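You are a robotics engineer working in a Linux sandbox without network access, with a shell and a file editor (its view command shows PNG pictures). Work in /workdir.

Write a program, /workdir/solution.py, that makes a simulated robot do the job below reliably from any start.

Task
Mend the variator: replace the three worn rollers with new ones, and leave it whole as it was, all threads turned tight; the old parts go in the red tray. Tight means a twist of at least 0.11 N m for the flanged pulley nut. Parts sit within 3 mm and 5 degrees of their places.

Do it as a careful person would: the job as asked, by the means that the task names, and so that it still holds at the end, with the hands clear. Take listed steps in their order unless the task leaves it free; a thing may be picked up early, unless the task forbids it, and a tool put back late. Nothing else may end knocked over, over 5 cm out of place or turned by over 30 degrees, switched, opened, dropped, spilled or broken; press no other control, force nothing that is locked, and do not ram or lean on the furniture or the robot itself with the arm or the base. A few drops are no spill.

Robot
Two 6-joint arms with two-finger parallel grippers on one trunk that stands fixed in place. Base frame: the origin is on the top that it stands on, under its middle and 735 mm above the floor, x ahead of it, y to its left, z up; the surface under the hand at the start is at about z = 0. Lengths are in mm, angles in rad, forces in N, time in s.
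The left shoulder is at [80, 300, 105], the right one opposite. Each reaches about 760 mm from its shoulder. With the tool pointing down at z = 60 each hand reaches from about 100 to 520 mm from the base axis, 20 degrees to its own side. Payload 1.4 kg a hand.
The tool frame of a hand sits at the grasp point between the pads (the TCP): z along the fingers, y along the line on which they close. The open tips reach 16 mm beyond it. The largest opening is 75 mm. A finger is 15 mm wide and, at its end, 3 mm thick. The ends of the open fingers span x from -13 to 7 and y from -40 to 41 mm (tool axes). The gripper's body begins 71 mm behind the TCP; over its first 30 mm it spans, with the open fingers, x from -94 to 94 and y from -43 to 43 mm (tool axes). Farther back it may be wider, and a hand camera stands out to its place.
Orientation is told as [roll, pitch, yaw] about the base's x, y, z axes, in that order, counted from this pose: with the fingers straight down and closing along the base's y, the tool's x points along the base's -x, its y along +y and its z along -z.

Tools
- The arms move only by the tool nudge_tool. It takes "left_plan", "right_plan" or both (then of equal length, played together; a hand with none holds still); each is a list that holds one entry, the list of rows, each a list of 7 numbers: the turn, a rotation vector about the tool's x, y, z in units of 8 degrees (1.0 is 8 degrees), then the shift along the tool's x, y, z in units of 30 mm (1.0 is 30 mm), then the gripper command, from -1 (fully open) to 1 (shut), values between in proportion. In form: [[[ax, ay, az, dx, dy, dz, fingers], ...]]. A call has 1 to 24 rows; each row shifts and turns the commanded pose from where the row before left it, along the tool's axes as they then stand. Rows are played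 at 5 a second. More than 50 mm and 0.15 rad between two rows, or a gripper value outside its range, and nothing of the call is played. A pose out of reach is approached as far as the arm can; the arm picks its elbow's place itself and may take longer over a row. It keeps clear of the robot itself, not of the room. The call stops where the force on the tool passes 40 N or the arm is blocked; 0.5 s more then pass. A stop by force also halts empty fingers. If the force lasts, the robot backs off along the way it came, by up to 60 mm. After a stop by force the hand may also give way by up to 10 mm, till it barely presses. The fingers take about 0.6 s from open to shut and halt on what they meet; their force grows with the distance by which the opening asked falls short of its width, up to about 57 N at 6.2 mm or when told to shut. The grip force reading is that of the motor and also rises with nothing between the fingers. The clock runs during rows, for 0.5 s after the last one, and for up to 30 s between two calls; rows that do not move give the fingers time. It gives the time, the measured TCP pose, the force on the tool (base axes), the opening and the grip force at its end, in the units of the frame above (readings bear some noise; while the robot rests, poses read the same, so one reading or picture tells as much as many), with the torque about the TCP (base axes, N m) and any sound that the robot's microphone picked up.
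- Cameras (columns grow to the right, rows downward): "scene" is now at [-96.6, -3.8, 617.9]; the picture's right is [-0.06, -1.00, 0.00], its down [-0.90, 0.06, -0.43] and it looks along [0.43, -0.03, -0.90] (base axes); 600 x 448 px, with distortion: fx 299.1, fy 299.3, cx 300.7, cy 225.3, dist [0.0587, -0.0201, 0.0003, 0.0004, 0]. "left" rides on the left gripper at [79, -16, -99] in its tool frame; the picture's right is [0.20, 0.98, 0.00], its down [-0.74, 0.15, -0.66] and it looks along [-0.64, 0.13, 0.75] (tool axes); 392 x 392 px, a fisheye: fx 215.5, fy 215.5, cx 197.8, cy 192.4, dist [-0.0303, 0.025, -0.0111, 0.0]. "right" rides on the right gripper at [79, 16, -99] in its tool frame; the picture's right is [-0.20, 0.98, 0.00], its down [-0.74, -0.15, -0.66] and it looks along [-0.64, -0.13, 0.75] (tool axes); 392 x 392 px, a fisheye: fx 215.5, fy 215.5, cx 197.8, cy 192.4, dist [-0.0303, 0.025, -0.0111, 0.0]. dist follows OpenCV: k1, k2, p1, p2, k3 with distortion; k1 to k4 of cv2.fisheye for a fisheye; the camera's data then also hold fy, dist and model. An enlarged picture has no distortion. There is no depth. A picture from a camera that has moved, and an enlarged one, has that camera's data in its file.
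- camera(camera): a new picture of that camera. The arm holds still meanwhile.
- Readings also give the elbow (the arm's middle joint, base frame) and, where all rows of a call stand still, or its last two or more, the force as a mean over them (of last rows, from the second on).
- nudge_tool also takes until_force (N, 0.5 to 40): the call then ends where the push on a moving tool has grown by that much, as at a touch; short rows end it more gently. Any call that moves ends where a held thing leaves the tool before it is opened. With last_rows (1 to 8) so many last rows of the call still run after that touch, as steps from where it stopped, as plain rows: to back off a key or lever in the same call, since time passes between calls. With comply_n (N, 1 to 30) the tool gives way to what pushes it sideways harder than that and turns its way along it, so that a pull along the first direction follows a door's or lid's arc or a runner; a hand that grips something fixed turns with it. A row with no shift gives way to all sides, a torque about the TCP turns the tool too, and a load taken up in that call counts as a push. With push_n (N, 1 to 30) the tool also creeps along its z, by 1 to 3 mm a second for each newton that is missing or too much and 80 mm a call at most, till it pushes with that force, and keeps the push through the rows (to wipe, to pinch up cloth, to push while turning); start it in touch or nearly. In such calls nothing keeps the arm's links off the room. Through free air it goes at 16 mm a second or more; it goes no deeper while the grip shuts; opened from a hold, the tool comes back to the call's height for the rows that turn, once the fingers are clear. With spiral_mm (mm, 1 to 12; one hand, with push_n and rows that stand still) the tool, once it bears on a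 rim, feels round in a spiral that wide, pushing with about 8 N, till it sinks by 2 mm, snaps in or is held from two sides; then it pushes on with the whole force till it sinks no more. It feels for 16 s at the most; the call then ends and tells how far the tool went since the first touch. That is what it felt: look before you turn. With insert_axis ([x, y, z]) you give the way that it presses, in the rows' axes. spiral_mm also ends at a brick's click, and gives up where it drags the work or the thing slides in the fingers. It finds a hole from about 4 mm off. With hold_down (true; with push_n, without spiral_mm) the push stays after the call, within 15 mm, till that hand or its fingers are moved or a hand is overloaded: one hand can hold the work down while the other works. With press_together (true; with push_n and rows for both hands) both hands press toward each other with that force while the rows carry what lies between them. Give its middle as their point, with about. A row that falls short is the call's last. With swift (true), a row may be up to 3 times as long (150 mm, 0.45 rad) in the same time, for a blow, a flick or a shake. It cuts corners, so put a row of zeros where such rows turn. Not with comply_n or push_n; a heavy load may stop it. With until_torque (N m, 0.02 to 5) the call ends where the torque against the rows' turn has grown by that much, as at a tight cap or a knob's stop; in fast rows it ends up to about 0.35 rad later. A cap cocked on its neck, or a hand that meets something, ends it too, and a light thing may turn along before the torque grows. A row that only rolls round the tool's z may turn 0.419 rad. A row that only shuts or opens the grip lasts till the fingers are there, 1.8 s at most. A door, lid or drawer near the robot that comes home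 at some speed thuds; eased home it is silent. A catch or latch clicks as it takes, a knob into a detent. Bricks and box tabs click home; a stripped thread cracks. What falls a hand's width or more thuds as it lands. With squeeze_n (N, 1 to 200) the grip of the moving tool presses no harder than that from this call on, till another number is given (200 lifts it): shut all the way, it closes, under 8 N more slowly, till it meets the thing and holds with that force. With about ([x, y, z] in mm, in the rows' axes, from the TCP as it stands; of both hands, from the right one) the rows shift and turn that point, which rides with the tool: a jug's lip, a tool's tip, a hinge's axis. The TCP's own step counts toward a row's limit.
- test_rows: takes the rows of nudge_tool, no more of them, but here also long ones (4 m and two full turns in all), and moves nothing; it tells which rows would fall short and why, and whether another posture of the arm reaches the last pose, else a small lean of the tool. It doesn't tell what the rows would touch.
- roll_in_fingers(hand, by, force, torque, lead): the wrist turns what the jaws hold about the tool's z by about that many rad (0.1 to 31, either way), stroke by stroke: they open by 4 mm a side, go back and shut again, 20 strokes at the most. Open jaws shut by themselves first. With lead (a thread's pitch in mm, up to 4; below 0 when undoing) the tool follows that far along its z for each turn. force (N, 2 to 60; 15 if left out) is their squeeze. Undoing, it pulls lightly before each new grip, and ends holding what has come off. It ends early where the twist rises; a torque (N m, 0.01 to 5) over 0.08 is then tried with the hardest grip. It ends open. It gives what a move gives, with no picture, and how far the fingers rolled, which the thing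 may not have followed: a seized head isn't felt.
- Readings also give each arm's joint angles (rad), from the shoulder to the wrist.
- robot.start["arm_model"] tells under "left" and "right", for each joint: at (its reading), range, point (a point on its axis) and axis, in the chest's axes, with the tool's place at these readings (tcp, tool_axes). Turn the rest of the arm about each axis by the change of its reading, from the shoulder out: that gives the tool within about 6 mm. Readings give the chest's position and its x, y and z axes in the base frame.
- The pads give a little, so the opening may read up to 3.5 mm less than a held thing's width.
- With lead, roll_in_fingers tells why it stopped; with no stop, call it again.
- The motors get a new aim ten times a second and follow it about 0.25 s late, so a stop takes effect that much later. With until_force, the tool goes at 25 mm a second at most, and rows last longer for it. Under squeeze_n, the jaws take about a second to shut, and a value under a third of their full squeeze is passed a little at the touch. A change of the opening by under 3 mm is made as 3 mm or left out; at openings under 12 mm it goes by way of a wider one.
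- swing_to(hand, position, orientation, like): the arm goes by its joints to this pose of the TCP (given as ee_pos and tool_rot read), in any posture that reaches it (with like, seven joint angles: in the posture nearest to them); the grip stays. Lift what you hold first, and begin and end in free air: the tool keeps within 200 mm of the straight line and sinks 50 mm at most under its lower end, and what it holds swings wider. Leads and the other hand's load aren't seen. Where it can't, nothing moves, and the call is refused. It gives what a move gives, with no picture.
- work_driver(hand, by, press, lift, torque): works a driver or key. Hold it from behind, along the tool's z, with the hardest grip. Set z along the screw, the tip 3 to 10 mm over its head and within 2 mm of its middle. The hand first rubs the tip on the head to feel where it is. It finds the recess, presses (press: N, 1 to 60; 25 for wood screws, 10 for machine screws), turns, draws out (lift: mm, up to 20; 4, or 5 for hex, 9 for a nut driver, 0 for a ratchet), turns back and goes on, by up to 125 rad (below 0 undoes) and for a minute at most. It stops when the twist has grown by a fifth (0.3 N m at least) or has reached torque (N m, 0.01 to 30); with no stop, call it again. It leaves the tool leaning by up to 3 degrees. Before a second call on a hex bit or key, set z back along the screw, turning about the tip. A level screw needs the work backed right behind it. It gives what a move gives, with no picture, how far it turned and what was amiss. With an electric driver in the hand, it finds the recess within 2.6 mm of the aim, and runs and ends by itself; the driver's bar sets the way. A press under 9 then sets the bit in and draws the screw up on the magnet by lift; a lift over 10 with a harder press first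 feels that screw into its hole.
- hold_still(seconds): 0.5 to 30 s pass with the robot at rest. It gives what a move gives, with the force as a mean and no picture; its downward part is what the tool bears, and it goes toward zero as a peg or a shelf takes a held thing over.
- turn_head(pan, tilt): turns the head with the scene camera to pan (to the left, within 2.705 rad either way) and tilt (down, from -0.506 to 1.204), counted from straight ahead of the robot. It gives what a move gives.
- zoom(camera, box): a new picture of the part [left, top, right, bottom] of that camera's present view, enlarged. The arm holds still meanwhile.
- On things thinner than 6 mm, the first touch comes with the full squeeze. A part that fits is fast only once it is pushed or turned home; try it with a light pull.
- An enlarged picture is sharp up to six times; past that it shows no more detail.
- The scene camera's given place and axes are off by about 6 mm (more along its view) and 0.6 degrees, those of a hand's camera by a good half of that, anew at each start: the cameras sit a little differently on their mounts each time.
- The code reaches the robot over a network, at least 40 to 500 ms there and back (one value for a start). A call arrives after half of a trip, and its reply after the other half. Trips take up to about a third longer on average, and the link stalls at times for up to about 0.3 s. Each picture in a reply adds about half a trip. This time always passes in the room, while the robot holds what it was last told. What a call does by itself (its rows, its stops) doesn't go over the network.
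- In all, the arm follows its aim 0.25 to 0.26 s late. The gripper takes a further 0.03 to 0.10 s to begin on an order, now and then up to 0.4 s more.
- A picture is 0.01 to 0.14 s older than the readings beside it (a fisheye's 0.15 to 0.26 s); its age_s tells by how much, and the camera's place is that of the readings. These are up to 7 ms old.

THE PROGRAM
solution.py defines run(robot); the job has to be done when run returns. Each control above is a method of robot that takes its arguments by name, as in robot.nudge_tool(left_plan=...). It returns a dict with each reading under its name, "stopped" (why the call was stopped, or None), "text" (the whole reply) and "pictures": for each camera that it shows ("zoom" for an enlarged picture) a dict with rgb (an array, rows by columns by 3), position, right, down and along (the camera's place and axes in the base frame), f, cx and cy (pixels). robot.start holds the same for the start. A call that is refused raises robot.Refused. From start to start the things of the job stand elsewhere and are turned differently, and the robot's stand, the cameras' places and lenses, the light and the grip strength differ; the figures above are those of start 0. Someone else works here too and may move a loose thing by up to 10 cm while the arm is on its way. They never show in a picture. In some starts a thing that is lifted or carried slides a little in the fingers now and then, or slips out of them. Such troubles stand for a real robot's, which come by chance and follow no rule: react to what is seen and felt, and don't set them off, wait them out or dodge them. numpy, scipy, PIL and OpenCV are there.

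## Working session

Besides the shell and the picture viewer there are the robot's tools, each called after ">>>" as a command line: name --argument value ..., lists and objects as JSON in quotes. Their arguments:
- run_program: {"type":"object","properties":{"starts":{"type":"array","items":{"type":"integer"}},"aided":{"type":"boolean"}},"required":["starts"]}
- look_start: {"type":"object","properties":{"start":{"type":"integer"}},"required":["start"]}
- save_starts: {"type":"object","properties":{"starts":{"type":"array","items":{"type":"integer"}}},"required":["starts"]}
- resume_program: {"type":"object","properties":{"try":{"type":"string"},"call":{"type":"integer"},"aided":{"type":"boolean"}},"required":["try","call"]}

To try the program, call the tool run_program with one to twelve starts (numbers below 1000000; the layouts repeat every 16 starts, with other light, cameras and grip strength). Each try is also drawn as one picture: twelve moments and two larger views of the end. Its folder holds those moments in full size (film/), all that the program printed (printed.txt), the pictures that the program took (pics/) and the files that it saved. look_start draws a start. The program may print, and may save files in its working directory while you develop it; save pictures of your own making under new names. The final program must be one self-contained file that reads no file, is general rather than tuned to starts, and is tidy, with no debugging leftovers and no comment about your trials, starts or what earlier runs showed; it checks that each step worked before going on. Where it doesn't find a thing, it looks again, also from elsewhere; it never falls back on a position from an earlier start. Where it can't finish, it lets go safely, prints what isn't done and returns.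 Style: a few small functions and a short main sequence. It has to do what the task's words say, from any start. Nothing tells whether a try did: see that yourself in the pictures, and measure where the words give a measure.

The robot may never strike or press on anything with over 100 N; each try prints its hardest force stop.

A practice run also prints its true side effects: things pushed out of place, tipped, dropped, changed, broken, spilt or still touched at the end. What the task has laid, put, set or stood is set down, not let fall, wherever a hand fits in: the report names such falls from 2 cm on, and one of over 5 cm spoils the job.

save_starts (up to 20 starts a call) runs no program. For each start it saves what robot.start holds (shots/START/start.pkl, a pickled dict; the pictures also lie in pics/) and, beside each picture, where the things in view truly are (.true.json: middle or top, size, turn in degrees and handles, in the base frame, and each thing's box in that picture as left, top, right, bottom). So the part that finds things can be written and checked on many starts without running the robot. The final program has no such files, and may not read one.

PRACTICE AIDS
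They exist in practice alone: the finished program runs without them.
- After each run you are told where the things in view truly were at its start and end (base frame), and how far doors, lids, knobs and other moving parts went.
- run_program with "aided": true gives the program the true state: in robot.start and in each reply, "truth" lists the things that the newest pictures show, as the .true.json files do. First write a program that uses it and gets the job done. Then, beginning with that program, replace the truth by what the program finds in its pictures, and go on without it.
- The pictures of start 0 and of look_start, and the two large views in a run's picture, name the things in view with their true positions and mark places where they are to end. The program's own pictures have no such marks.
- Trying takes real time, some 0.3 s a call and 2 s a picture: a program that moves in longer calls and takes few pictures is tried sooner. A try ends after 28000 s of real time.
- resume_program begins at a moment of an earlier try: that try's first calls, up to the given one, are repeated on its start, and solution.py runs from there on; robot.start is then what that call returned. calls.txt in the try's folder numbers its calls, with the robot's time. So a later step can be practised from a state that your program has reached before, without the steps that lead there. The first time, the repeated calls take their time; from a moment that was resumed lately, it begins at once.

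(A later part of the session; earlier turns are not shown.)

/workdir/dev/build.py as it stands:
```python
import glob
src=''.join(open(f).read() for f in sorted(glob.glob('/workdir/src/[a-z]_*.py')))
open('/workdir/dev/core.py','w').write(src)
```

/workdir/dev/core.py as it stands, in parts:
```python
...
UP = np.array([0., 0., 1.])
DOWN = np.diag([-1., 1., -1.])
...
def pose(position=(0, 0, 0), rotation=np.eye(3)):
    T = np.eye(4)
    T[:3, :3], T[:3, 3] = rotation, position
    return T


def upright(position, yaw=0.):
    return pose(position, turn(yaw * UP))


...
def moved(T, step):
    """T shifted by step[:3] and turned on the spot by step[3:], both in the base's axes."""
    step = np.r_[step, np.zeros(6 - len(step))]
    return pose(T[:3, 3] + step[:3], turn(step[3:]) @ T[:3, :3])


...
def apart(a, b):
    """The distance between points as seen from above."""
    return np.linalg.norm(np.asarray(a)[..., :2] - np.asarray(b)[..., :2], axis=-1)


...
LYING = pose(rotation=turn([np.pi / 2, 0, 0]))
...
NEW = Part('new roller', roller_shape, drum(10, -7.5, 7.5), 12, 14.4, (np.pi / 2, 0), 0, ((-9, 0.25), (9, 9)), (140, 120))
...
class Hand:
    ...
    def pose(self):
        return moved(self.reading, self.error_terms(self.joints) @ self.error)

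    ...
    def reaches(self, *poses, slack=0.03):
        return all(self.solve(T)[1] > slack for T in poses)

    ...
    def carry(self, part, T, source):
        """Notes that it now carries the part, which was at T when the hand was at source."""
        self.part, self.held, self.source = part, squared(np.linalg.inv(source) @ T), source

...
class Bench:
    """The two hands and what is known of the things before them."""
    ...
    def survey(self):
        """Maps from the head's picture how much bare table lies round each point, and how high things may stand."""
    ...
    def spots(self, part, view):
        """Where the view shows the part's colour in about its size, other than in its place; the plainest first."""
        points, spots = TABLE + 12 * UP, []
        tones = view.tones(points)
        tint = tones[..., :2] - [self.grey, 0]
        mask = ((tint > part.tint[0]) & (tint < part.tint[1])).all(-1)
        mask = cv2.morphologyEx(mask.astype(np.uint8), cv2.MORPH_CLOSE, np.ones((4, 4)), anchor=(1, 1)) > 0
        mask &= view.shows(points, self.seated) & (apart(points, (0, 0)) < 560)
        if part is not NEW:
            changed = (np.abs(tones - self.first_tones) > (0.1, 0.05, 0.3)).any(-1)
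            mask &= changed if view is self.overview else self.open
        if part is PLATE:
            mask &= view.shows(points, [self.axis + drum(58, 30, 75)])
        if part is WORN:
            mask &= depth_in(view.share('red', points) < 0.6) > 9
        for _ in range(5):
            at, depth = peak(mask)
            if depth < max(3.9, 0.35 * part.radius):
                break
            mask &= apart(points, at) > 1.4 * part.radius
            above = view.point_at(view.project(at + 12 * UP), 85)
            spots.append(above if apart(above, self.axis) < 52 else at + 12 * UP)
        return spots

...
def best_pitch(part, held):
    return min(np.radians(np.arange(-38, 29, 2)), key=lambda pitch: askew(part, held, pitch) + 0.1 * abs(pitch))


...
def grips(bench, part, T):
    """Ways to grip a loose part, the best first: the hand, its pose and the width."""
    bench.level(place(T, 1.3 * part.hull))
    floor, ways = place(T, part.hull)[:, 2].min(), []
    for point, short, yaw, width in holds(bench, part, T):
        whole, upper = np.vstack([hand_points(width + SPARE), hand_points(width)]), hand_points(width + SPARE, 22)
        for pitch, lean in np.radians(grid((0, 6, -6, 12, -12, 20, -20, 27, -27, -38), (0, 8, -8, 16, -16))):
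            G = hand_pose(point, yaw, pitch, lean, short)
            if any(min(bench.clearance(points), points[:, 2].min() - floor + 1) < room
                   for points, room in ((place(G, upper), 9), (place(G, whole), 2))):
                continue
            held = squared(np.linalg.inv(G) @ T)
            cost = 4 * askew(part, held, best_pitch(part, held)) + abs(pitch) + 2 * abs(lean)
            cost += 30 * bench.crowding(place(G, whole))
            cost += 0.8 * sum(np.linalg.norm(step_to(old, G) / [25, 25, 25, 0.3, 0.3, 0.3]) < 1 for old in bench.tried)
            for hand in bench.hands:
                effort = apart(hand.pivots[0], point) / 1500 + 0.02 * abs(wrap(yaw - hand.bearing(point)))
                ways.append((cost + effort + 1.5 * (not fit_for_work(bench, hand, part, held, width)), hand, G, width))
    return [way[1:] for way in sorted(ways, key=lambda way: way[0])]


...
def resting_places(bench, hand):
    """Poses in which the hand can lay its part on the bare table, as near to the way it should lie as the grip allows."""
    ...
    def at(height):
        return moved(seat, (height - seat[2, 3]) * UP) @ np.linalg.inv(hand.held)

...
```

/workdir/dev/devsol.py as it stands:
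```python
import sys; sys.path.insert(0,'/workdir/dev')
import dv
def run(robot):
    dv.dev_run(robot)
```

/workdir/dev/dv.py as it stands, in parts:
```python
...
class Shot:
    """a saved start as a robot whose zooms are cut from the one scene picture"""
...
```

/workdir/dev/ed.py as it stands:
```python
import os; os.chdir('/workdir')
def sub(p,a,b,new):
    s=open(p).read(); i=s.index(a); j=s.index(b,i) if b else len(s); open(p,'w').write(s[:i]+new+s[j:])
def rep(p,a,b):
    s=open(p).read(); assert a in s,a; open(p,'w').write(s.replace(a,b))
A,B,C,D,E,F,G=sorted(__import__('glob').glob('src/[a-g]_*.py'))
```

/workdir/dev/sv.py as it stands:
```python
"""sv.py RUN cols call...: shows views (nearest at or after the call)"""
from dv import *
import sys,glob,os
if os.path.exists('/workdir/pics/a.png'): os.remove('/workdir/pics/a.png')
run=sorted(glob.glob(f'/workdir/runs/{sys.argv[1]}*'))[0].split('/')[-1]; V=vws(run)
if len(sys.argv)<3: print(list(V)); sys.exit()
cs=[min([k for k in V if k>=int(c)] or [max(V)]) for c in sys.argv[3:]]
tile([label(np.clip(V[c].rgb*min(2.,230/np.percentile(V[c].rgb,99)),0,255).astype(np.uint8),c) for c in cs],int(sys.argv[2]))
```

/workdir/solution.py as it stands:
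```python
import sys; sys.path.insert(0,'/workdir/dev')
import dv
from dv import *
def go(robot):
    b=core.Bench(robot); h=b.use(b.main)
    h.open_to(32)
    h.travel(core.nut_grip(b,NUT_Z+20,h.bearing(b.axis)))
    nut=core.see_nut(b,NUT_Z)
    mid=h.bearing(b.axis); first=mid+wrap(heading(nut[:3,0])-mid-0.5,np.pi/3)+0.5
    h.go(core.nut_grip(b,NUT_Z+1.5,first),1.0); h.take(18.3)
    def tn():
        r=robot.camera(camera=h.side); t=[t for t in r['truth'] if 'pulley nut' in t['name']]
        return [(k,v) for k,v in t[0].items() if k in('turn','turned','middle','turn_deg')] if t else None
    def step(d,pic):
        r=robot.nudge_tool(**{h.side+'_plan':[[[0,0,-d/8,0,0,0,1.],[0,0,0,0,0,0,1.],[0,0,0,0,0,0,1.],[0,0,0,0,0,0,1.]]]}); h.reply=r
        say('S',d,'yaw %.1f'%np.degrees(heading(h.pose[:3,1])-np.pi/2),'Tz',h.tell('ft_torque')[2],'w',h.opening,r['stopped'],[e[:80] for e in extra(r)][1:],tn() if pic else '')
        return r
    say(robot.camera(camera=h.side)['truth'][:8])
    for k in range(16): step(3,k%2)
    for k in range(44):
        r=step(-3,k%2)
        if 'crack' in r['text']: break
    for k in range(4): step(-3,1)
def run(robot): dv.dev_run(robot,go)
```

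```bash
cd /workdir; python3 - <<'EOF'
import sys; sys.path.insert(0,'/workdir/dev')
from ed import *
rep(D,"mask &= changed if view is self.overview else self.open","mask &= changed if view.camera is self.eye else self.open")
EOF
python3 dev/build.py; cat > dev/t31.py <<'EOF'
from dv import *
import time
Shot.test_rows=lambda s,**k:{'every row is in reach':1}
for k in (0,9,12,3,4,14,15,11):
    r=Shot(k); b=Bench(r); tr=[t for t in r.truth if t['name']=='green roller' and apart(t['centre'],b.axis)>50]
    V=np.array([t['centre'] for t in r.truth if t['name']=='finned sheave'][0]); off=(b.axis-V)*[1,1,0]
    print(k,'off',off.round(1)); b.takers=b.hands
    s=b.spots(NEW,b.overview)
    for t in tr:
        c=np.array(t['centre'])+off; at=min(s,key=lambda p:apart(p,c)); c[:2]=at[:2]
        T=upright(c,np.radians(t['yaw']))@(pose() if t['size'][2]<17 else LYING); t0=time.time(); b.survey()
        g=grips(b,NEW,T); g=[x for x in g if x[0].reaches(x[1],moved(x[1],32*UP))][:1]
        print('   ',c.round(),'stands' if t['size'][2]<17 else '',(at-t['centre']-off)[:2].round(),'%.1fs'%(time.time()-t0),[(h.side[0],round(float(w),1),np.degrees(Rotation.from_matrix(G[:3,:3]@DOWN).as_euler('xyz')).round().tolist()) for h,G,w in g])
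        h,G,w=g[0]; h.carry(NEW,T,G); h.load=w; R=next(resting_places(b,h)); print('        ->',(R@h.held)[:3,3].round(),(R@h.held)[:3,2].round(2),np.degrees(best_pitch(NEW,h.held)).round())
EOF
cd dev; python3 t31.py 2>&1 | head -60 | cut -c1-200
```

```text
0 off [-14.2  -0.2  -0. ]
    [326.  88.  10.]  [-8. -5.] 1.9s [('l', 14.4, [0.0, 0.0, 24.0])]
        -> [108. 132.  10.] [ 0.87 -0.5   0.  ] 0.0
    [314. 132.   8.]  [-11.  -5.] 2.3s [('l', 14.4, [0.0, -12.0, -112.0])]
        -> [108. 132.  10.] [ 0.87 -0.5   0.  ] 0.0
    [48. 62. 10.]  [-3. -1.] 0.6s [('l', 14.4, [8.0, 0.0, 146.0])]
        -> [108. 132.  10.] [-0.87  0.5   0.  ] 0.0
9 off [-9.7 -0.4 -0. ]
    [302. 112.  10.]  [-8. -3.] 1.5s [('l', 14.4, [0.0, 0.0, 18.0])]
        -> [ 96. 120.  10.] [-0.82  0.57  0.  ] 0.0
    [230. 260.   8.]  [-13.  -9.] 3.3s [('l', 14.4, [0.0, -20.0, 23.0])]
        -> [ 96. 120.  10.] [-0.82  0.57  0.  ] 0.0
    [60. 12. 10.]  [-5. -4.] 0.3s []
Traceback (most recent call last):
  File "/workdir/dev/t31.py", line 14, in <module>
    h,G,w=g[0]; h.carry(NEW,T,G); h.load=w; R=next(resting_places(b,h)); print('        ->',(R@h.held)[:3,3].round(),(R@h.held)[:3,2].round(2),np.degrees(best_pitch(NEW,h.held)).round())
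          ~^^^
IndexError: list index out of range
```

```bash
cd /workdir/dev; python3 - <<'EOF'
s=open('t31.py').read()
s=s.replace("c[:2]=at[:2]","c[:2]=at[:2] if apart(c,(0,0))>130 else t['centre'][:2]").replace("t['size'][2]<17","t['tilt']>45").replace("h,G,w=g[0];","\n        if not g: continue\n        h,G,w=g[0];").replace("(0,9,12,3,4,14,15,11)","(0,9,12,3,4,14,15,11,7)")
s=s.replace("; print('        ->',","; print('        ->',").replace("for h,G,w in g])\n        \n","for h,G,w in g],end='')\n").replace("continue","print(); continue").replace("'        ->'","' ->'")
open('t31.py','w').write(s)
EOF
python3 t31.py 2>&1 | head -60 | cut -c1-200
```

```text
0 off [-14.2  -0.2  -0. ]
    [326.  88.  10.]  [-8. -5.] 2.0s [('l', 14.4, [0.0, 0.0, 24.0])] -> [108. 132.  10.] [ 0.87 -0.5   0.  ] 0.0
    [314. 132.   8.] stands [-11.  -5.] 4.6s [('r', 19.3, [0.0, -38.0, 120.0])] -> [ 144. -120.   12.] [-0.32  0.85  0.41] 28.0
    [65. 63. 10.]  [-3. -1.] 0.7s [('l', 14.4, [0.0, -6.0, -34.0])] -> [108. 132.  10.] [ 0.87 -0.5   0.  ] 0.0
9 off [-9.7 -0.4 -0. ]
    [302. 112.  10.]  [-8. -3.] 1.4s [('l', 14.4, [0.0, 0.0, 18.0])] -> [ 96. 120.  10.] [-0.82  0.57  0.  ] 0.0
    [230. 260.   8.] stands [-13.  -9.] 6.5s [('l', 19.3, [0.0, -38.0, 0.0])] -> [ 72. 120.  12.] [-0.9  -0.13  0.41] 28.0
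    [75. 16. 10.]  [-5. -4.] 0.6s [('l', 19.3, [-16.0, 0.0, -78.0])] -> [ 96. 120.  10.] [0.57 0.82 0.  ] 0.0
12 off [-10.6  -4.2  -0. ]
    [142. 238.   8.] stands [ -7. -11.] 6.3s [('l', 19.3, [0.0, 27.0, -90.0])] -> [96. 84. 12.] [0.54 0.73 0.42] -38.0
    [286. 188.  20.]  [ 5. -2.] 2.8s [('l', 14.4, [0.0, 0.0, -94.0])] -> [120. 132.  10.] [ 0.9  -0.44  0.  ] 0.0
    [ 58. 126.  10.]  [-3. -2.] 1.8s [('l', 14.4, [0.0, -6.0, -138.0])] -> [120. 132.  10.] [-0.9   0.44  0.  ] 0.0
3 off [-10.2  11.3  -0. ]
    [138.  46.  10.]  [-3. -0.] 1.1s [('r', 14.4, [0.0, 0.0, 145.0])] -> [ 144. -120.   10.] [-0.91  0.42  0.  ] 0.0
    [114. 238.  20.]  [ 1. -0.] 3.2s [('l', 14.4, [0.0, 0.0, -71.0])] -> [96. 96. 10.] [0.56 0.83 0.  ] 0.0
    [370. 212.  10.]  [-7. -2.] 3.1s [('l', 14.4, [0.0, 0.0, -17.0])] -> [96. 96. 10.] [0.56 0.83 0.  ] 0.0
4 off [-15.4   3.1  -0. ]
    [308. -35.  10.]  [-56.   1.] 0.3s []
    [148. 212.  10.]  [-4. -1.] 3.0s [('l', 14.4, [0.0, 0.0, -16.0])] -> [144. 120.  10.] [-0.33 -0.95  0.  ] 0.0
    [130.  35.  10.]  [-3. -2.] 1.3s [('l', 14.4, [0.0, -6.0, -37.0])] -> [144. 120.  10.] [-0.33 -0.95  0.  ] 0.0
14 off [-1.6 -1.  -0. ]
    [84. 17. 10.]  [-2. -2.] 0.7s [('l', 14.4, [-0.0, 27.0, 18.0])] -> [ 60. 120.  10.] [-0.07  1.    0.  ] 0.0
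    [358. -62.  10.]  [-2. -1.] 2.0s [('l', 14.4, [0.0, -6.0, -107.0])] -> [ 60. 120.  10.] [ 0.07 -1.    0.  ] 0.0
    [108.  98.  10.]  [-2. -1.] 1.7s [('l', 14.4, [0.0, 0.0, -42.0])] -> [ 60. 120.  10.] [-0.07  1.    0.  ] 0.0
15 off [-17.5  -2.5  -0. ]
    [392.  54.  10.]  [-4. -4.] 2.4s [('l', 14.4, [0.0, 0.0, -63.0])] -> [144. 120.  10.] [ 0.94 -0.35  0.  ] 0.0
    [136.  44.  10.]  [-2. -2.] 0.9s [('l', 14.4, [0.0, 0.0, -149.0])] -> [144. 120.  10.] [ 0.94 -0.35  0.  ] 0.0
    [ 46. 120.  10.]  [-1. -2.] 1.9s [('l', 14.4, [0.0, 0.0, -70.0])] -> [144. 120.  10.] [ 0.94 -0.35  0.  ] 0.0
11 off [-18.2  -0.5  -0. ]
    [124. -42.  10.]  [-4. -2.] 1.0s [('l', 14.4, [0.0, 0.0, -130.0])] -> [144. 120.  10.] [0.91 0.42 0.  ] 0.0
    [344.  52.  10.]  [-6. -3.] 1.1s [('l', 14.4, [-8.0, 0.0, 24.0])] -> [144. 120.  10.] [0.91 0.42 0.  ] 0.0
    [ 72. 136.  10.]  [-3. -2.] 2.1s [('l', 14.4, [0.0, 0.0, -99.0])] -> [144. 120.  10.] [-0.91 -0.42  0.  ] 0.0
7 off [-9.2  1.3 -0. ]
    [ 68. 164.  10.]  [-2. -1.] 2.5s [('l', 14.4, [0.0, 0.0, -53.0])] -> [108. 120.  10.] [-0.86  0.51  0.  ] 0.0
    [103.  27.  10.]  [-2. -2.] 0.8s [('l', 14.4, [0.0, 0.0, -92.0])] -> [108. 120.  10.] [ 0.86 -0.51  0.  ] 0.0
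    [346. 168.  10.]  [-7. -4.] 3.3s [('l', 14.4, [0.0, 0.0, -12.0])] -> [108. 120.  10.] [-0.86  0.51  0.  ] 0.0
```

```bash
cd /workdir; cp dev/devsol.py solution.py
```

```text
(no output)
```

>>> run_program --starts '[0,9,12,4]' --aided true

```text
start 0: the program ran to its end; ended at 1108 s after 506 calls; force stops 0; side effects: none; picture: runs/020_start0/film.png
truly, at the start (base frame, mm): finned sheave middle [225.0, 30.0, 33.0], turned -90.0 degrees; sliding sheave middle [225.0, 30.0, 67.0], turned -90.0 degrees; green roller middle [348.0, 93.0, 10.0], turned -156.0 degrees; green roller middle [339.0, 137.0, 8.0], turned 68.0 degrees; green roller middle [65.0, 63.0, 10.0], turned 146.0 degrees; dark ramp plate middle [224.0, 30.0, 89.0], turned -90.0 degrees; flanged pulley nut middle [225.0, 30.0, 108.0], turned -90.0 degrees; red tray top [290.0, -164.0, 4.0], turned -83.0 degrees; new spark plug middle [310.0, 310.0, 39.0], turned -90.0 degrees; red plug boot middle [312.0, 360.0, 40.0], turned 0.0 degrees; tall head nut middle [320.0, 410.0, 32.0], turned -90.0 degrees; thick head washer middle [235.0, 310.0, 27.0], turned -90.0 degrees; tall head nut middle [275.0, 410.0, 32.0], turned -90.0 degrees; thick head washer middle [235.0, 360.0, 27.0], turned -90.0 degrees; tall head nut middle [320.0, 460.0, 32.0], turned -90.0 degrees; wooden peg board middle [250.0, 385.0, 15.0], turned -90.0 degrees
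truly, at the end (base frame, mm): finned sheave middle [225.0, 30.0, 33.0], turned -90.0 degrees; sliding sheave middle [225.0, 30.0, 67.0], turned -91.0 degrees; green roller middle [225.0, 0.0, 70.0], turned 90.0 degrees; green roller middle [249.0, 44.0, 70.0], turned 30.0 degrees; dark ramp plate middle [224.0, 31.0, 89.0], turned -91.0 degrees; flanged pulley nut middle [225.0, 30.0, 108.0], turned 61.0 degrees; worn roller middle [336.0, -193.0, 14.0], turned -157.0 degrees; worn roller middle [332.0, -157.0, 14.0], turned 29.0 degrees; worn roller middle [271.0, -169.0, 14.0], turned 33.0 degrees; red tray top [290.0, -164.0, 4.0], turned -83.0 degrees; new spark plug middle [310.0, 310.0, 39.0], turned -90.0 degrees; red plug boot middle [312.0, 360.0, 40.0], turned 0.0 degrees; tall head nut middle [320.0, 410.0, 32.0], turned -90.0 degrees; thick head washer middle [235.0, 310.0, 27.0], turned -90.0 degrees; tall head nut middle [275.0, 410.0, 32.0], turned -90.0 degrees; thick head washer middle [235.0, 360.0, 27.0], turned -90.0 degrees
The variator is mended.

start 9: the program ran to its end; ended at 1196 s after 560 calls; force stops 0; side effects: none; picture: runs/020_start9/film.png
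truly, at the start (base frame, mm): finned sheave middle [225.0, 30.0, 33.0], turned -90.0 degrees; sliding sheave middle [225.0, 30.0, 67.0], turned -90.0 degrees; green roller middle [320.0, 115.0, 10.0], turned 18.0 degrees; green roller middle [253.0, 269.0, 8.0], turned 23.0 degrees; green roller middle [75.0, 16.0, 10.0], turned -168.0 degrees; dark ramp plate middle [224.0, 30.0, 89.0], turned -90.0 degrees; flanged pulley nut middle [225.0, 30.0, 108.0], turned -90.0 degrees; red tray top [281.0, -165.0, 4.0], turned -117.0 degrees; new spark plug middle [310.0, 310.0, 39.0], turned -90.0 degrees; red plug boot middle [312.0, 360.0, 40.0], turned 0.0 degrees; tall head nut middle [320.0, 410.0, 32.0], turned -90.0 degrees; thick head washer middle [235.0, 310.0, 27.0], turned -90.0 degrees; tall head nut middle [275.0, 410.0, 32.0], turned -90.0 degrees; thick head washer middle [235.0, 360.0, 27.0], turned -90.0 degrees; tall head nut middle [320.0, 460.0, 32.0], turned -90.0 degrees; wooden peg board middle [250.0, 385.0, 15.0], turned -90.0 degrees
truly, at the end (base frame, mm): finned sheave middle [225.0, 30.0, 33.0], turned -89.0 degrees; sliding sheave middle [225.0, 30.0, 67.0], turned -89.0 degrees; green roller middle [199.0, 45.0, 70.0], turned -29.0 degrees; green roller middle [226.0, 0.0, 70.0], turned 90.0 degrees; dark ramp plate middle [226.0, 31.0, 89.0], turned 151.0 degrees; flanged pulley nut middle [225.0, 30.0, 108.0], turned 58.0 degrees; worn roller middle [305.0, -204.0, 14.0], turned -160.0 degrees; worn roller middle [268.0, -167.0, 14.0], turned 33.0 degrees; worn roller middle [315.0, -162.0, 14.0], turned 27.0 degrees; red tray top [281.0, -165.0, 4.0], turned -117.0 degrees; new spark plug middle [308.0, 312.0, 39.0], turned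 -91.0 degrees; red plug boot middle [311.0, 362.0, 40.0], turned -1.0 degrees; tall head nut middle [319.0, 412.0, 32.0], turned -91.0 degrees; thick head washer middle [233.0, 313.0, 27.0], turned -91.0 degrees; tall head nut middle [274.0, 413.0, 32.0], turned -91.0 degrees; thick head washer middle [234.0, 363.0, 27.0], turned -91.0 degrees
A try failed: the left camera does not show the new roller where it should be.
A try failed: the left camera does not show the new roller where it should be.
The variator is mended.

start 12: the program ran to its end; ended at 1163 s after 513 calls; force stops 0; side effects: none; picture: runs/020_start12/film.png
truly, at the start (base frame, mm): finned sheave middle [225.0, 30.0, 33.0], turned -90.0 degrees; sliding sheave middle [225.0, 30.0, 67.0], turned -90.0 degrees; green roller middle [160.0, 253.0, 8.0], turned -138.0 degrees; green roller middle [292.0, 194.0, 20.0], turned 86.0 degrees; green roller middle [72.0, 132.0, 10.0], turned -138.0 degrees; dark ramp plate middle [224.0, 30.0, 89.0], turned -90.0 degrees; flanged pulley nut middle [225.0, 30.0, 108.0], turned -90.0 degrees; red tray top [282.0, -141.0, 4.0], turned -91.0 degrees; new spark plug middle [310.0, 310.0, 39.0], turned -90.0 degrees; red plug boot middle [312.0, 360.0, 40.0], turned 0.0 degrees; tall head nut middle [320.0, 410.0, 32.0], turned -90.0 degrees; thick head washer middle [235.0, 310.0, 27.0], turned -90.0 degrees; tall head nut middle [275.0, 410.0, 32.0], turned -90.0 degrees; thick head washer middle [235.0, 360.0, 27.0], turned -90.0 degrees; tall head nut middle [320.0, 460.0, 32.0], turned -90.0 degrees; wooden peg board middle [250.0, 385.0, 15.0], turned -90.0 degrees
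truly, at the end (base frame, mm): finned sheave middle [225.0, 30.0, 33.0], turned -89.0 degrees; sliding sheave middle [225.0, 30.0, 67.0], turned -89.0 degrees; green roller middle [251.0, 46.0, 70.0], turned -149.0 degrees; dark ramp plate middle [226.0, 30.0, 89.0], turned 152.0 degrees; flanged pulley nut middle [225.0, 30.0, 108.0], turned 58.0 degrees; worn roller middle [315.0, -167.0, 14.0], turned -152.0 degrees; worn roller middle [272.0, -145.0, 14.0], turned 36.0 degrees; worn roller middle [317.0, -124.0, 14.0], turned 35.0 degrees; red tray top [282.0, -141.0, 4.0], turned -91.0 degrees; new spark plug middle [310.0, 310.0, 39.0], turned -90.0 degrees; red plug boot middle [312.0, 360.0, 40.0], turned 0.0 degrees; tall head nut middle [320.0, 410.0, 32.0], turned -90.0 degrees; thick head washer middle [235.0, 310.0, 27.0], turned -90.0 degrees; tall head nut middle [275.0, 410.0, 32.0], turned -90.0 degrees; thick head washer middle [235.0, 360.0, 27.0], turned -90.0 degrees; tall head nut middle [320.0, 460.0, 32.0], turned -90.0 degrees
The variator is mended.

start 4: the program ran to its end; ended at 938 s after 463 calls; force stops 0; side effects: none; picture: runs/020_start4/film.png
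truly, at the start (base frame, mm): finned sheave middle [275.0, -20.0, 33.0], turned -90.0 degrees; sliding sheave middle [275.0, -20.0, 67.0], turned -90.0 degrees; green roller middle [379.0, -39.0, 10.0], turned -71.0 degrees; green roller middle [167.0, 210.0, 10.0], turned -16.0 degrees; green roller middle [130.0, 35.0, 10.0], turned -37.0 degrees; dark ramp plate middle [274.0, -20.0, 89.0], turned -90.0 degrees; flanged pulley nut middle [275.0, -20.0, 108.0], turned -90.0 degrees; red tray top [324.0, -192.0, 4.0], turned -110.0 degrees; red plug boot middle [362.0, 310.0, 40.0], turned 0.0 degrees; new spark plug middle [360.0, 260.0, 39.0], turned -90.0 degrees; tall head nut middle [370.0, 360.0, 32.0], turned -90.0 degrees; tall head nut middle [325.0, 360.0, 32.0], turned -90.0 degrees; thick head washer middle [285.0, 310.0, 27.0], turned -90.0 degrees; tall head nut middle [370.0, 410.0, 32.0], turned -90.0 degrees; thick head washer middle [285.0, 260.0, 27.0], turned -90.0 degrees; wooden peg board middle [300.0, 335.0, 15.0], turned -90.0 degrees
truly, at the end (base frame, mm): finned sheave middle [275.0, -20.0, 33.0], turned -90.0 degrees; sliding sheave middle [275.0, -20.0, 67.0], turned -90.0 degrees; green roller middle [275.0, -49.0, 70.0], turned 90.0 degrees; dark ramp plate middle [274.0, -20.0, 89.0], turned -89.0 degrees; flanged pulley nut middle [275.0, -20.0, 108.0], turned -48.0 degrees; worn roller middle [309.0, -221.0, 14.0], turned -162.0 degrees; worn roller middle [344.0, -216.0, 14.0], turned 17.0 degrees; worn roller middle [303.0, -178.0, 14.0], turned 27.0 degrees; red tray top [324.0, -192.0, 4.0], turned -110.0 degrees; red plug boot middle [362.0, 310.0, 40.0], turned 0.0 degrees; new spark plug middle [360.0, 260.0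, 39.0], turned -90.0 degrees; tall head nut middle [370.0, 360.0, 32.0], turned -90.0 degrees; tall head nut middle [325.0, 360.0, 32.0], turned -90.0 degrees; tall head nut middle [370.0, 410.0, 32.0], turned -90.0 degrees; thick head washer middle [285.0, 310.0, 27.0], turned -90.0 degrees; thick head washer middle [285.0, 260.0, 27.0], turned -90.0 degrees
The variator is mended.
```

```bash
cd /workdir; cp dev/core.py dev/v2a.py; grep -v "^      #\|    go \|sight #" runs/020_start9/dbg.txt | awk '/> put_in_new/{f=1} f' | head -120 | cut -c1-200
```

```text
> put_in_new_rollers #220
> read_channels #220
  = {'new': [0, 2, 4], 'worn': [], 'none': [1, 3, 5]} posts -59.2 grey 0.02
> ways_in #221
> fetch new roller #221
> seek new roller #221
    spots new roller #222 [[72, 16, 12], [316, 116, 12], [242, 264, 12]]
    spots new roller #223 [[314, 114, 12]]
    spots new roller #225 [[74, 14, 12]]
    identify new roller #225 at [74. 14. 12.] -> [75.6 17.2 10. ] z [-0.2   0.98  0.01]
  seek = [75.57 17.23 10.  ] z [-0.2   0.98  0.01] yaw -168.6
> pick new roller #225
> grips new roller #225
  = 80 [('l', np.float64(19.3), [-16.0, 0.0, -79.0]), ('r', np.float64(19.3), [16.0, 0.0, 101.0]), ('r', np.float64(19.3), [-16.0, 0.0, -79.0])]
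    spot new roller #229 met 0.88 at [72.6 17.1 12.1] z [-0.19  0.98  0.03] yaw -168.8 shift [-3.  -0.1  2.1  1.  -0.5 -0.2]
    spot new roller #232 met 0.86 at [72.3 16.9 12.2] z [-0.2   0.98  0.03] yaw -168.6 shift [-0.3 -0.2  0.1  0.2 -0.6  0.2]
    spot new roller #236 met 0.83 at [73.  16.3 45.2] z [-0.2   0.98  0.04] yaw -168.6 shift [ 0.2 -0.7 -0.1  0.4  0.1  0.4]
    held [-1.46  0.05 12.33] z [ 1.   -0.01 -0.05]
> set_aside #236
    spot new roller #237 met 0.85 at [73.1 16.4 45.4] z [-0.2   0.98  0.04] yaw -168.5 shift [ 0.1  0.2  0.3 -0.   0.   0.1]
    held [-1.32  0.1  12.05] z [ 1.   -0.01 -0.05]
    lower True miss [ 1.07  0.26  0.65  0.54 -1.11  0.09]
  put_in_new_rollers = False
> free_hands #244
> put_in_new_rollers #245
> read_channels #245
  = {'new': [0, 2, 4], 'worn': [], 'none': [1, 3, 5]} posts -59.2 grey 0.02
> ways_in #246
> fetch new roller #246
> seek new roller #246
    spots new roller #247 [[372, -24, 12], [316, 116, 12], [242, 264, 12]]
    spots new roller #248 [[314, 114, 12]]
    spots new roller #250 [[370, -26, 12]]
    identify new roller #250 at [370. -26.  12.] -> [372.3 -23.8   7.5] z [ 1.   -0.   -0.03]
  seek = [372.29 -23.78   7.55] z [ 1.   -0.   -0.03] yaw 89.8
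> pick new roller #250
> grips new roller #250
  = 310 [('l', 14.4, [0.0, 0.0, -90.0]), ('r', 14.4, [0.0, 0.0, -90.0]), ('r', 14.4, [0.0, 0.0, 90.0])]
    spot new roller #254 met 1.00 at [371.3 -23.7   8.9] z [ 1.    0.   -0.01] yaw 90.2 shift [-1.   0.1  1.4  0.1 -1.   0.4]
    spot new roller #256 met 1.00 at [371.1 -23.5   8.7] z [ 1.    0.   -0.01] yaw 90.1 shift [-0.2  0.2 -0.2 -0.6 -0.2 -0.1]
    spot new roller #262 met 1.00 at [370.7 -24.8  38.6] z [ 1.    0.02 -0.02] yaw 90.9 shift [-0.3  0.2 -0.2 -0.1  1.2  0.7]
    held [ 0.33  0.28 18.54] z [-0.01 -1.    0.02]
> enter_channel #262
    spot new roller #264 met 1.00 at [253.4  51.7 102. ] z [ 0.53 -0.85 -0.03] yaw 31.9 shift [-0.2 -0.   0.3  0.4 -0.1  0.1]
    held [ 0.46  0.35 18.24] z [-0.01 -1.    0.03]
    lower True miss [-0.34 -0.12 -0.5   0.2  -0.44 -0.  ]
  enter_channel = True
> leave_channel #271
> free_hands #273
> put_in_new_rollers #275
> read_channels #275
  = {'new': [0, 1, 2, 4], 'worn': [], 'none': [3, 5]} posts -59.2 grey 0.02
> ways_in #276
> fetch new roller #276
> seek new roller #276
    spots new roller #277 [[316, 116, 12], [242, 264, 12]]
    spots new roller #278 [[314, 114, 12]]
    spots new roller #280 [[316, 116, 12]]
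    identify new roller #280 at [316. 116.  12.] -> [319.3 117.1   5.4] z [-0.31  0.95 -0.01]
  seek = [319.28 117.06   5.38] z [-0.31  0.95 -0.01] yaw -162.1
> pick new roller #280
> grips new roller #280
  = 242 [('l', 14.4, [0.0, 0.0, 18.0]), ('l', 14.4, [-0.0, -6.0, 18.0]), ('r', 14.4, [0.0, 0.0, 18.0])]
    spot new roller #284 met 1.00 at [317.8 116.5   7.4] z [-0.31  0.95  0.  ] yaw -162.1 shift [-1.5 -0.6  2.   0.3  0.3 -0. ]
    spot new roller #287 met 1.00 at [317.  115.    7.7] z [-0.3   0.95  0.  ] yaw -162.3 shift [-0.8 -1.5  0.3  0.1 -0.2 -0.2]
    spot new roller #292 met 1.00 at [317.3 114.9  39.6] z [-0.3   0.95 -0.  ] yaw -162.6 shift [ 0.2  0.2 -0.4  0.2 -0.1 -0.3]
    held [ 0.4   0.16 18.04] z [-0.01  1.   -0.  ]
> enter_channel #292
    spot new roller #294 met 0.80 at [192.9  49.8 106.4] z [ 0.49  0.87 -0.  ] yaw 150.5 shift [-0.1  0.   0.1 -0.2 -0.2 -0.1]
    held [ 0.49  0.12 17.87] z [-0.01  1.   -0.  ]
    lower True miss [ 0.14  0.54  0.79 -0.15  0.23 -0.16]
  enter_channel = True
> leave_channel #303
> free_hands #305
> put_in_new_rollers #307
> read_channels #307
  = {'new': [0, 1, 2, 3, 4], 'worn': [], 'none': [5]} posts -60.0 grey 0.02
> ways_in #308
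> fetch new roller #308
> seek new roller #308
    spots new roller #309 [[242, 264, 12]]
    spots new roller #310 []
    spots new roller #312 [[238, 270, 12]]
    identify new roller #312 at [238. 270.  12.] -> [247.9 273.1   8.2] z [-0.01 -0.01  1.  ]
  seek = [247.93 273.1    8.24] z [-0.01 -0.01  1.  ] yaw 5.2
> pick new roller #312
> grips new roller #312
  = 720 [('l', np.float64(19.3), [0.0, -38.0, 150.0]), ('l', np.float64(19.3), [0.0, -38.0, 120.0]), ('l', np.float64(19.3), [0.0, -38.0, -90.0])]
    spot new roller #316 met 0.55 at [247.2 271.2   3.9] z [0.02 0.01 1.  ] yaw 4.9 shift [-0.7 -1.9 -4.3 -1.4  2.  -0.3]
    spot new roller #319 met 0.40 None
!!! put_in_new_rollers Mishap('the left camera does not show the new roller where it should be') 
> free_hands #319
> put_in_new_rollers #320
> read_channels #320
  = {'new': [0, 1, 2, 3, 4], 'worn': [], 'none': [5]} posts -60.0 grey 0.02
> ways_in #321
> fetch new roller #321
> seek new roller #321
    spots new roller #322 [[242, 264, 12]]
    spots new roller #323 []
    spots new roller #325 [[238, 270, 12]]
    identify new roller #325 at [238. 270.  12.] -> [248.  273.    8.4] z [-0.01 -0.01  1.  ]
  seek = [248.02 273.01   8.43] z [-0.01 -0.01  1.  ] yaw 2.1
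> pick new roller #325
> grips new roller #325
  = 720 [('l', np.float64(19.3), [0.0, -38.0, 150.0]), ('l', np.float64(19.3), [0.0, -38.0, 120.0]), ('r', np.float64(19.3), [0.0, -38.0, 150.0])]
    spot new roller #329 met 0.61 at [247.8 272.7   3.8] z [0.01 0.   1.  ] yaw 0.1 shift [-0.2 -0.3 -4.6 -1.   1.3 -2. ]
    spot new roller #332 met 0.33 None
!!! put_in_new_rollers Mishap('the left camera does not show the new roller where it should be') 
> free_hands #332
> put_in_new_rollers #333
> read_channels #333
  = {'new': [0, 1, 2, 3, 4], 'worn': [], 'none': [5]} posts -60.0 grey 0.02
> ways_in #334
> fetch new roller #334
> seek new roller #334
    spots new roller #335 [[242, 264, 12]]
    spots new roller #336 []
    spots new roller #338 [[238, 270, 12]]
    identify new roller #338 at [238. 270.  12.] -> [248.  273.3   8.2] z [-0.02 -0.01  1.  ]
```

```bash
cd /workdir; grep "#24[0-3] " runs/020_start9/dbg.txt | cut -c1-140 | head -5; grep -v "^      #\|    go \|sight #" runs/020_start9/dbg.txt | awk '/identify new roller #338/{f=1} f' | head -42 | cut -c1-200; cd dev; python3 sv.py 020_start9 3 312 316 319 342 345 349
```

```text
      #240 t510 l tip[367.8 -28.1  45.3] rpy[-1.4 -3.3 -0.5] F[-1. -0.  4.] Tz-0.05 w18.9  22  
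      #241 t513 l tip[370.7 -27.2  15. ] rpy[-0.3 -1.8 -0.9] F[-3. -1.  4.] Tz-0.07 w18.9  10  
      #242 t515 l tip[369.7 -24.4   4.4] rpy[-0.5 -0.9 -0.3] F[ 1. -4.  8.] Tz-0.07 w18.9  8  
      #243 t516 l tip[369.9 -22.3   2.2] rpy[ 0.1 -1.  -0.3] F[-2. -2.  6.] Tz-0.09 w32.7  1  
    identify new roller #338 at [238. 270.  12.] -> [248.  273.3   8.2] z [-0.02 -0.01  1.  ]
  seek = [247.97 273.31   8.24] z [-0.02 -0.01  1.  ] yaw 0.7
> pick new roller #338
> grips new roller #338
  = 720 [('l', np.float64(19.3), [0.0, -38.0, 150.0]), ('l', np.float64(19.3), [0.0, -38.0, 120.0]), ('r', np.float64(19.3), [0.0, -38.0, 150.0])]
    spot new roller #343 met 0.88 at [250.5 271.6   5.4] z [-0.02 -0.02  1.  ] yaw -2.0 shift [ 2.5 -1.7 -2.8  0.7 -0.2 -2.6]
    spot new roller #345 met 0.82 at [250.3 272.1   5.6] z [-0.01 -0.02  1.  ] yaw -3.1 shift [-0.2  0.5  0.1 -0.1  0.5 -1.2]
    spot new roller #351 met 0.63 at [248.7 275.   36.9] z [-0.   -0.01  1.  ] yaw -3.5 shift [ 0.5  0.2 -0.3 -0.   0.9 -0.3]
    held [-0.68 -0.01 12.83] z [-0.62 -0.01 -0.79]
> set_aside #351
    spot new roller #352 met 0.70 at [247.8 274.4  37.2] z [ 0.01 -0.    1.  ] yaw -3.6 shift [-0.9 -0.6  0.3 -0.3  0.8 -0.1]
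    held [-0.01 -0.13 11.88] z [-0.63 -0.01 -0.78]
    lower False miss [-1.55 -0.71 -6.64  0.42  1.52  0.89]
  put_in_new_rollers = False
> free_hands #362
> put_in_new_rollers #364
> read_channels #364
  = {'new': [0, 1, 2, 3, 4], 'worn': [], 'none': [5]} posts -60.0 grey 0.02
> ways_in #365
> fetch new roller #365
> seek new roller #365
    spots new roller #366 [[142, -88, 12]]
    spots new roller #367 []
    spots new roller #369 [[142, -92, 12]]
    identify new roller #369 at [142. -92.  12.] -> [144.  -89.2   9.4] z [0.96 0.26 0.01]
  seek = [143.98 -89.16   9.37] z [0.96 0.26 0.01] yaw 105.2
> pick new roller #369
> grips new roller #369
  = 300 [('r', 14.4, [0.0, 0.0, -75.0]), ('r', 14.4, [0.0, 6.0, -75.0]), ('r', 14.4, [0.0, 0.0, 105.0])]
    spot new roller #373 met 1.00 at [144.4 -88.8  10.7] z [ 0.96  0.27 -0.01] yaw 105.9 shift [0.4 0.3 1.4 0.1 1.4 0.7]
    spot new roller #375 met 1.00 at [143.1 -88.2  10.6] z [ 0.96  0.28 -0.01] yaw 106.3 shift [-1.3  0.7 -0.1 -0.4 -0.2  0.3]
    spot new roller #380 met 1.00 at [142.9 -88.9  44.3] z [ 0.96  0.28 -0.01] yaw 106.1 shift [-0.2 -0.5 -0.  -0.3  0.3 -0. ]
    held [-0.15  0.3  15.3 ] z [ 0.   -1.    0.01]
> enter_channel #380
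    spot new roller #382 met 1.00 at [224.1  -4.2 107.3] z [ 1.  0. -0.] yaw 90.0 shift [ 0.  -0.  -0.  -0.2  0.  -0.1]
    held [-0.1   0.27 15.29] z [ 0.   -1.    0.01]
    lower True miss [ 0.07  0.23 -1.47  0.25 -0.4   0.03]
  enter_channel = True
> leave_channel #390
> free_hands #392
> put_in_new_rollers #394
> read_channels #394
```

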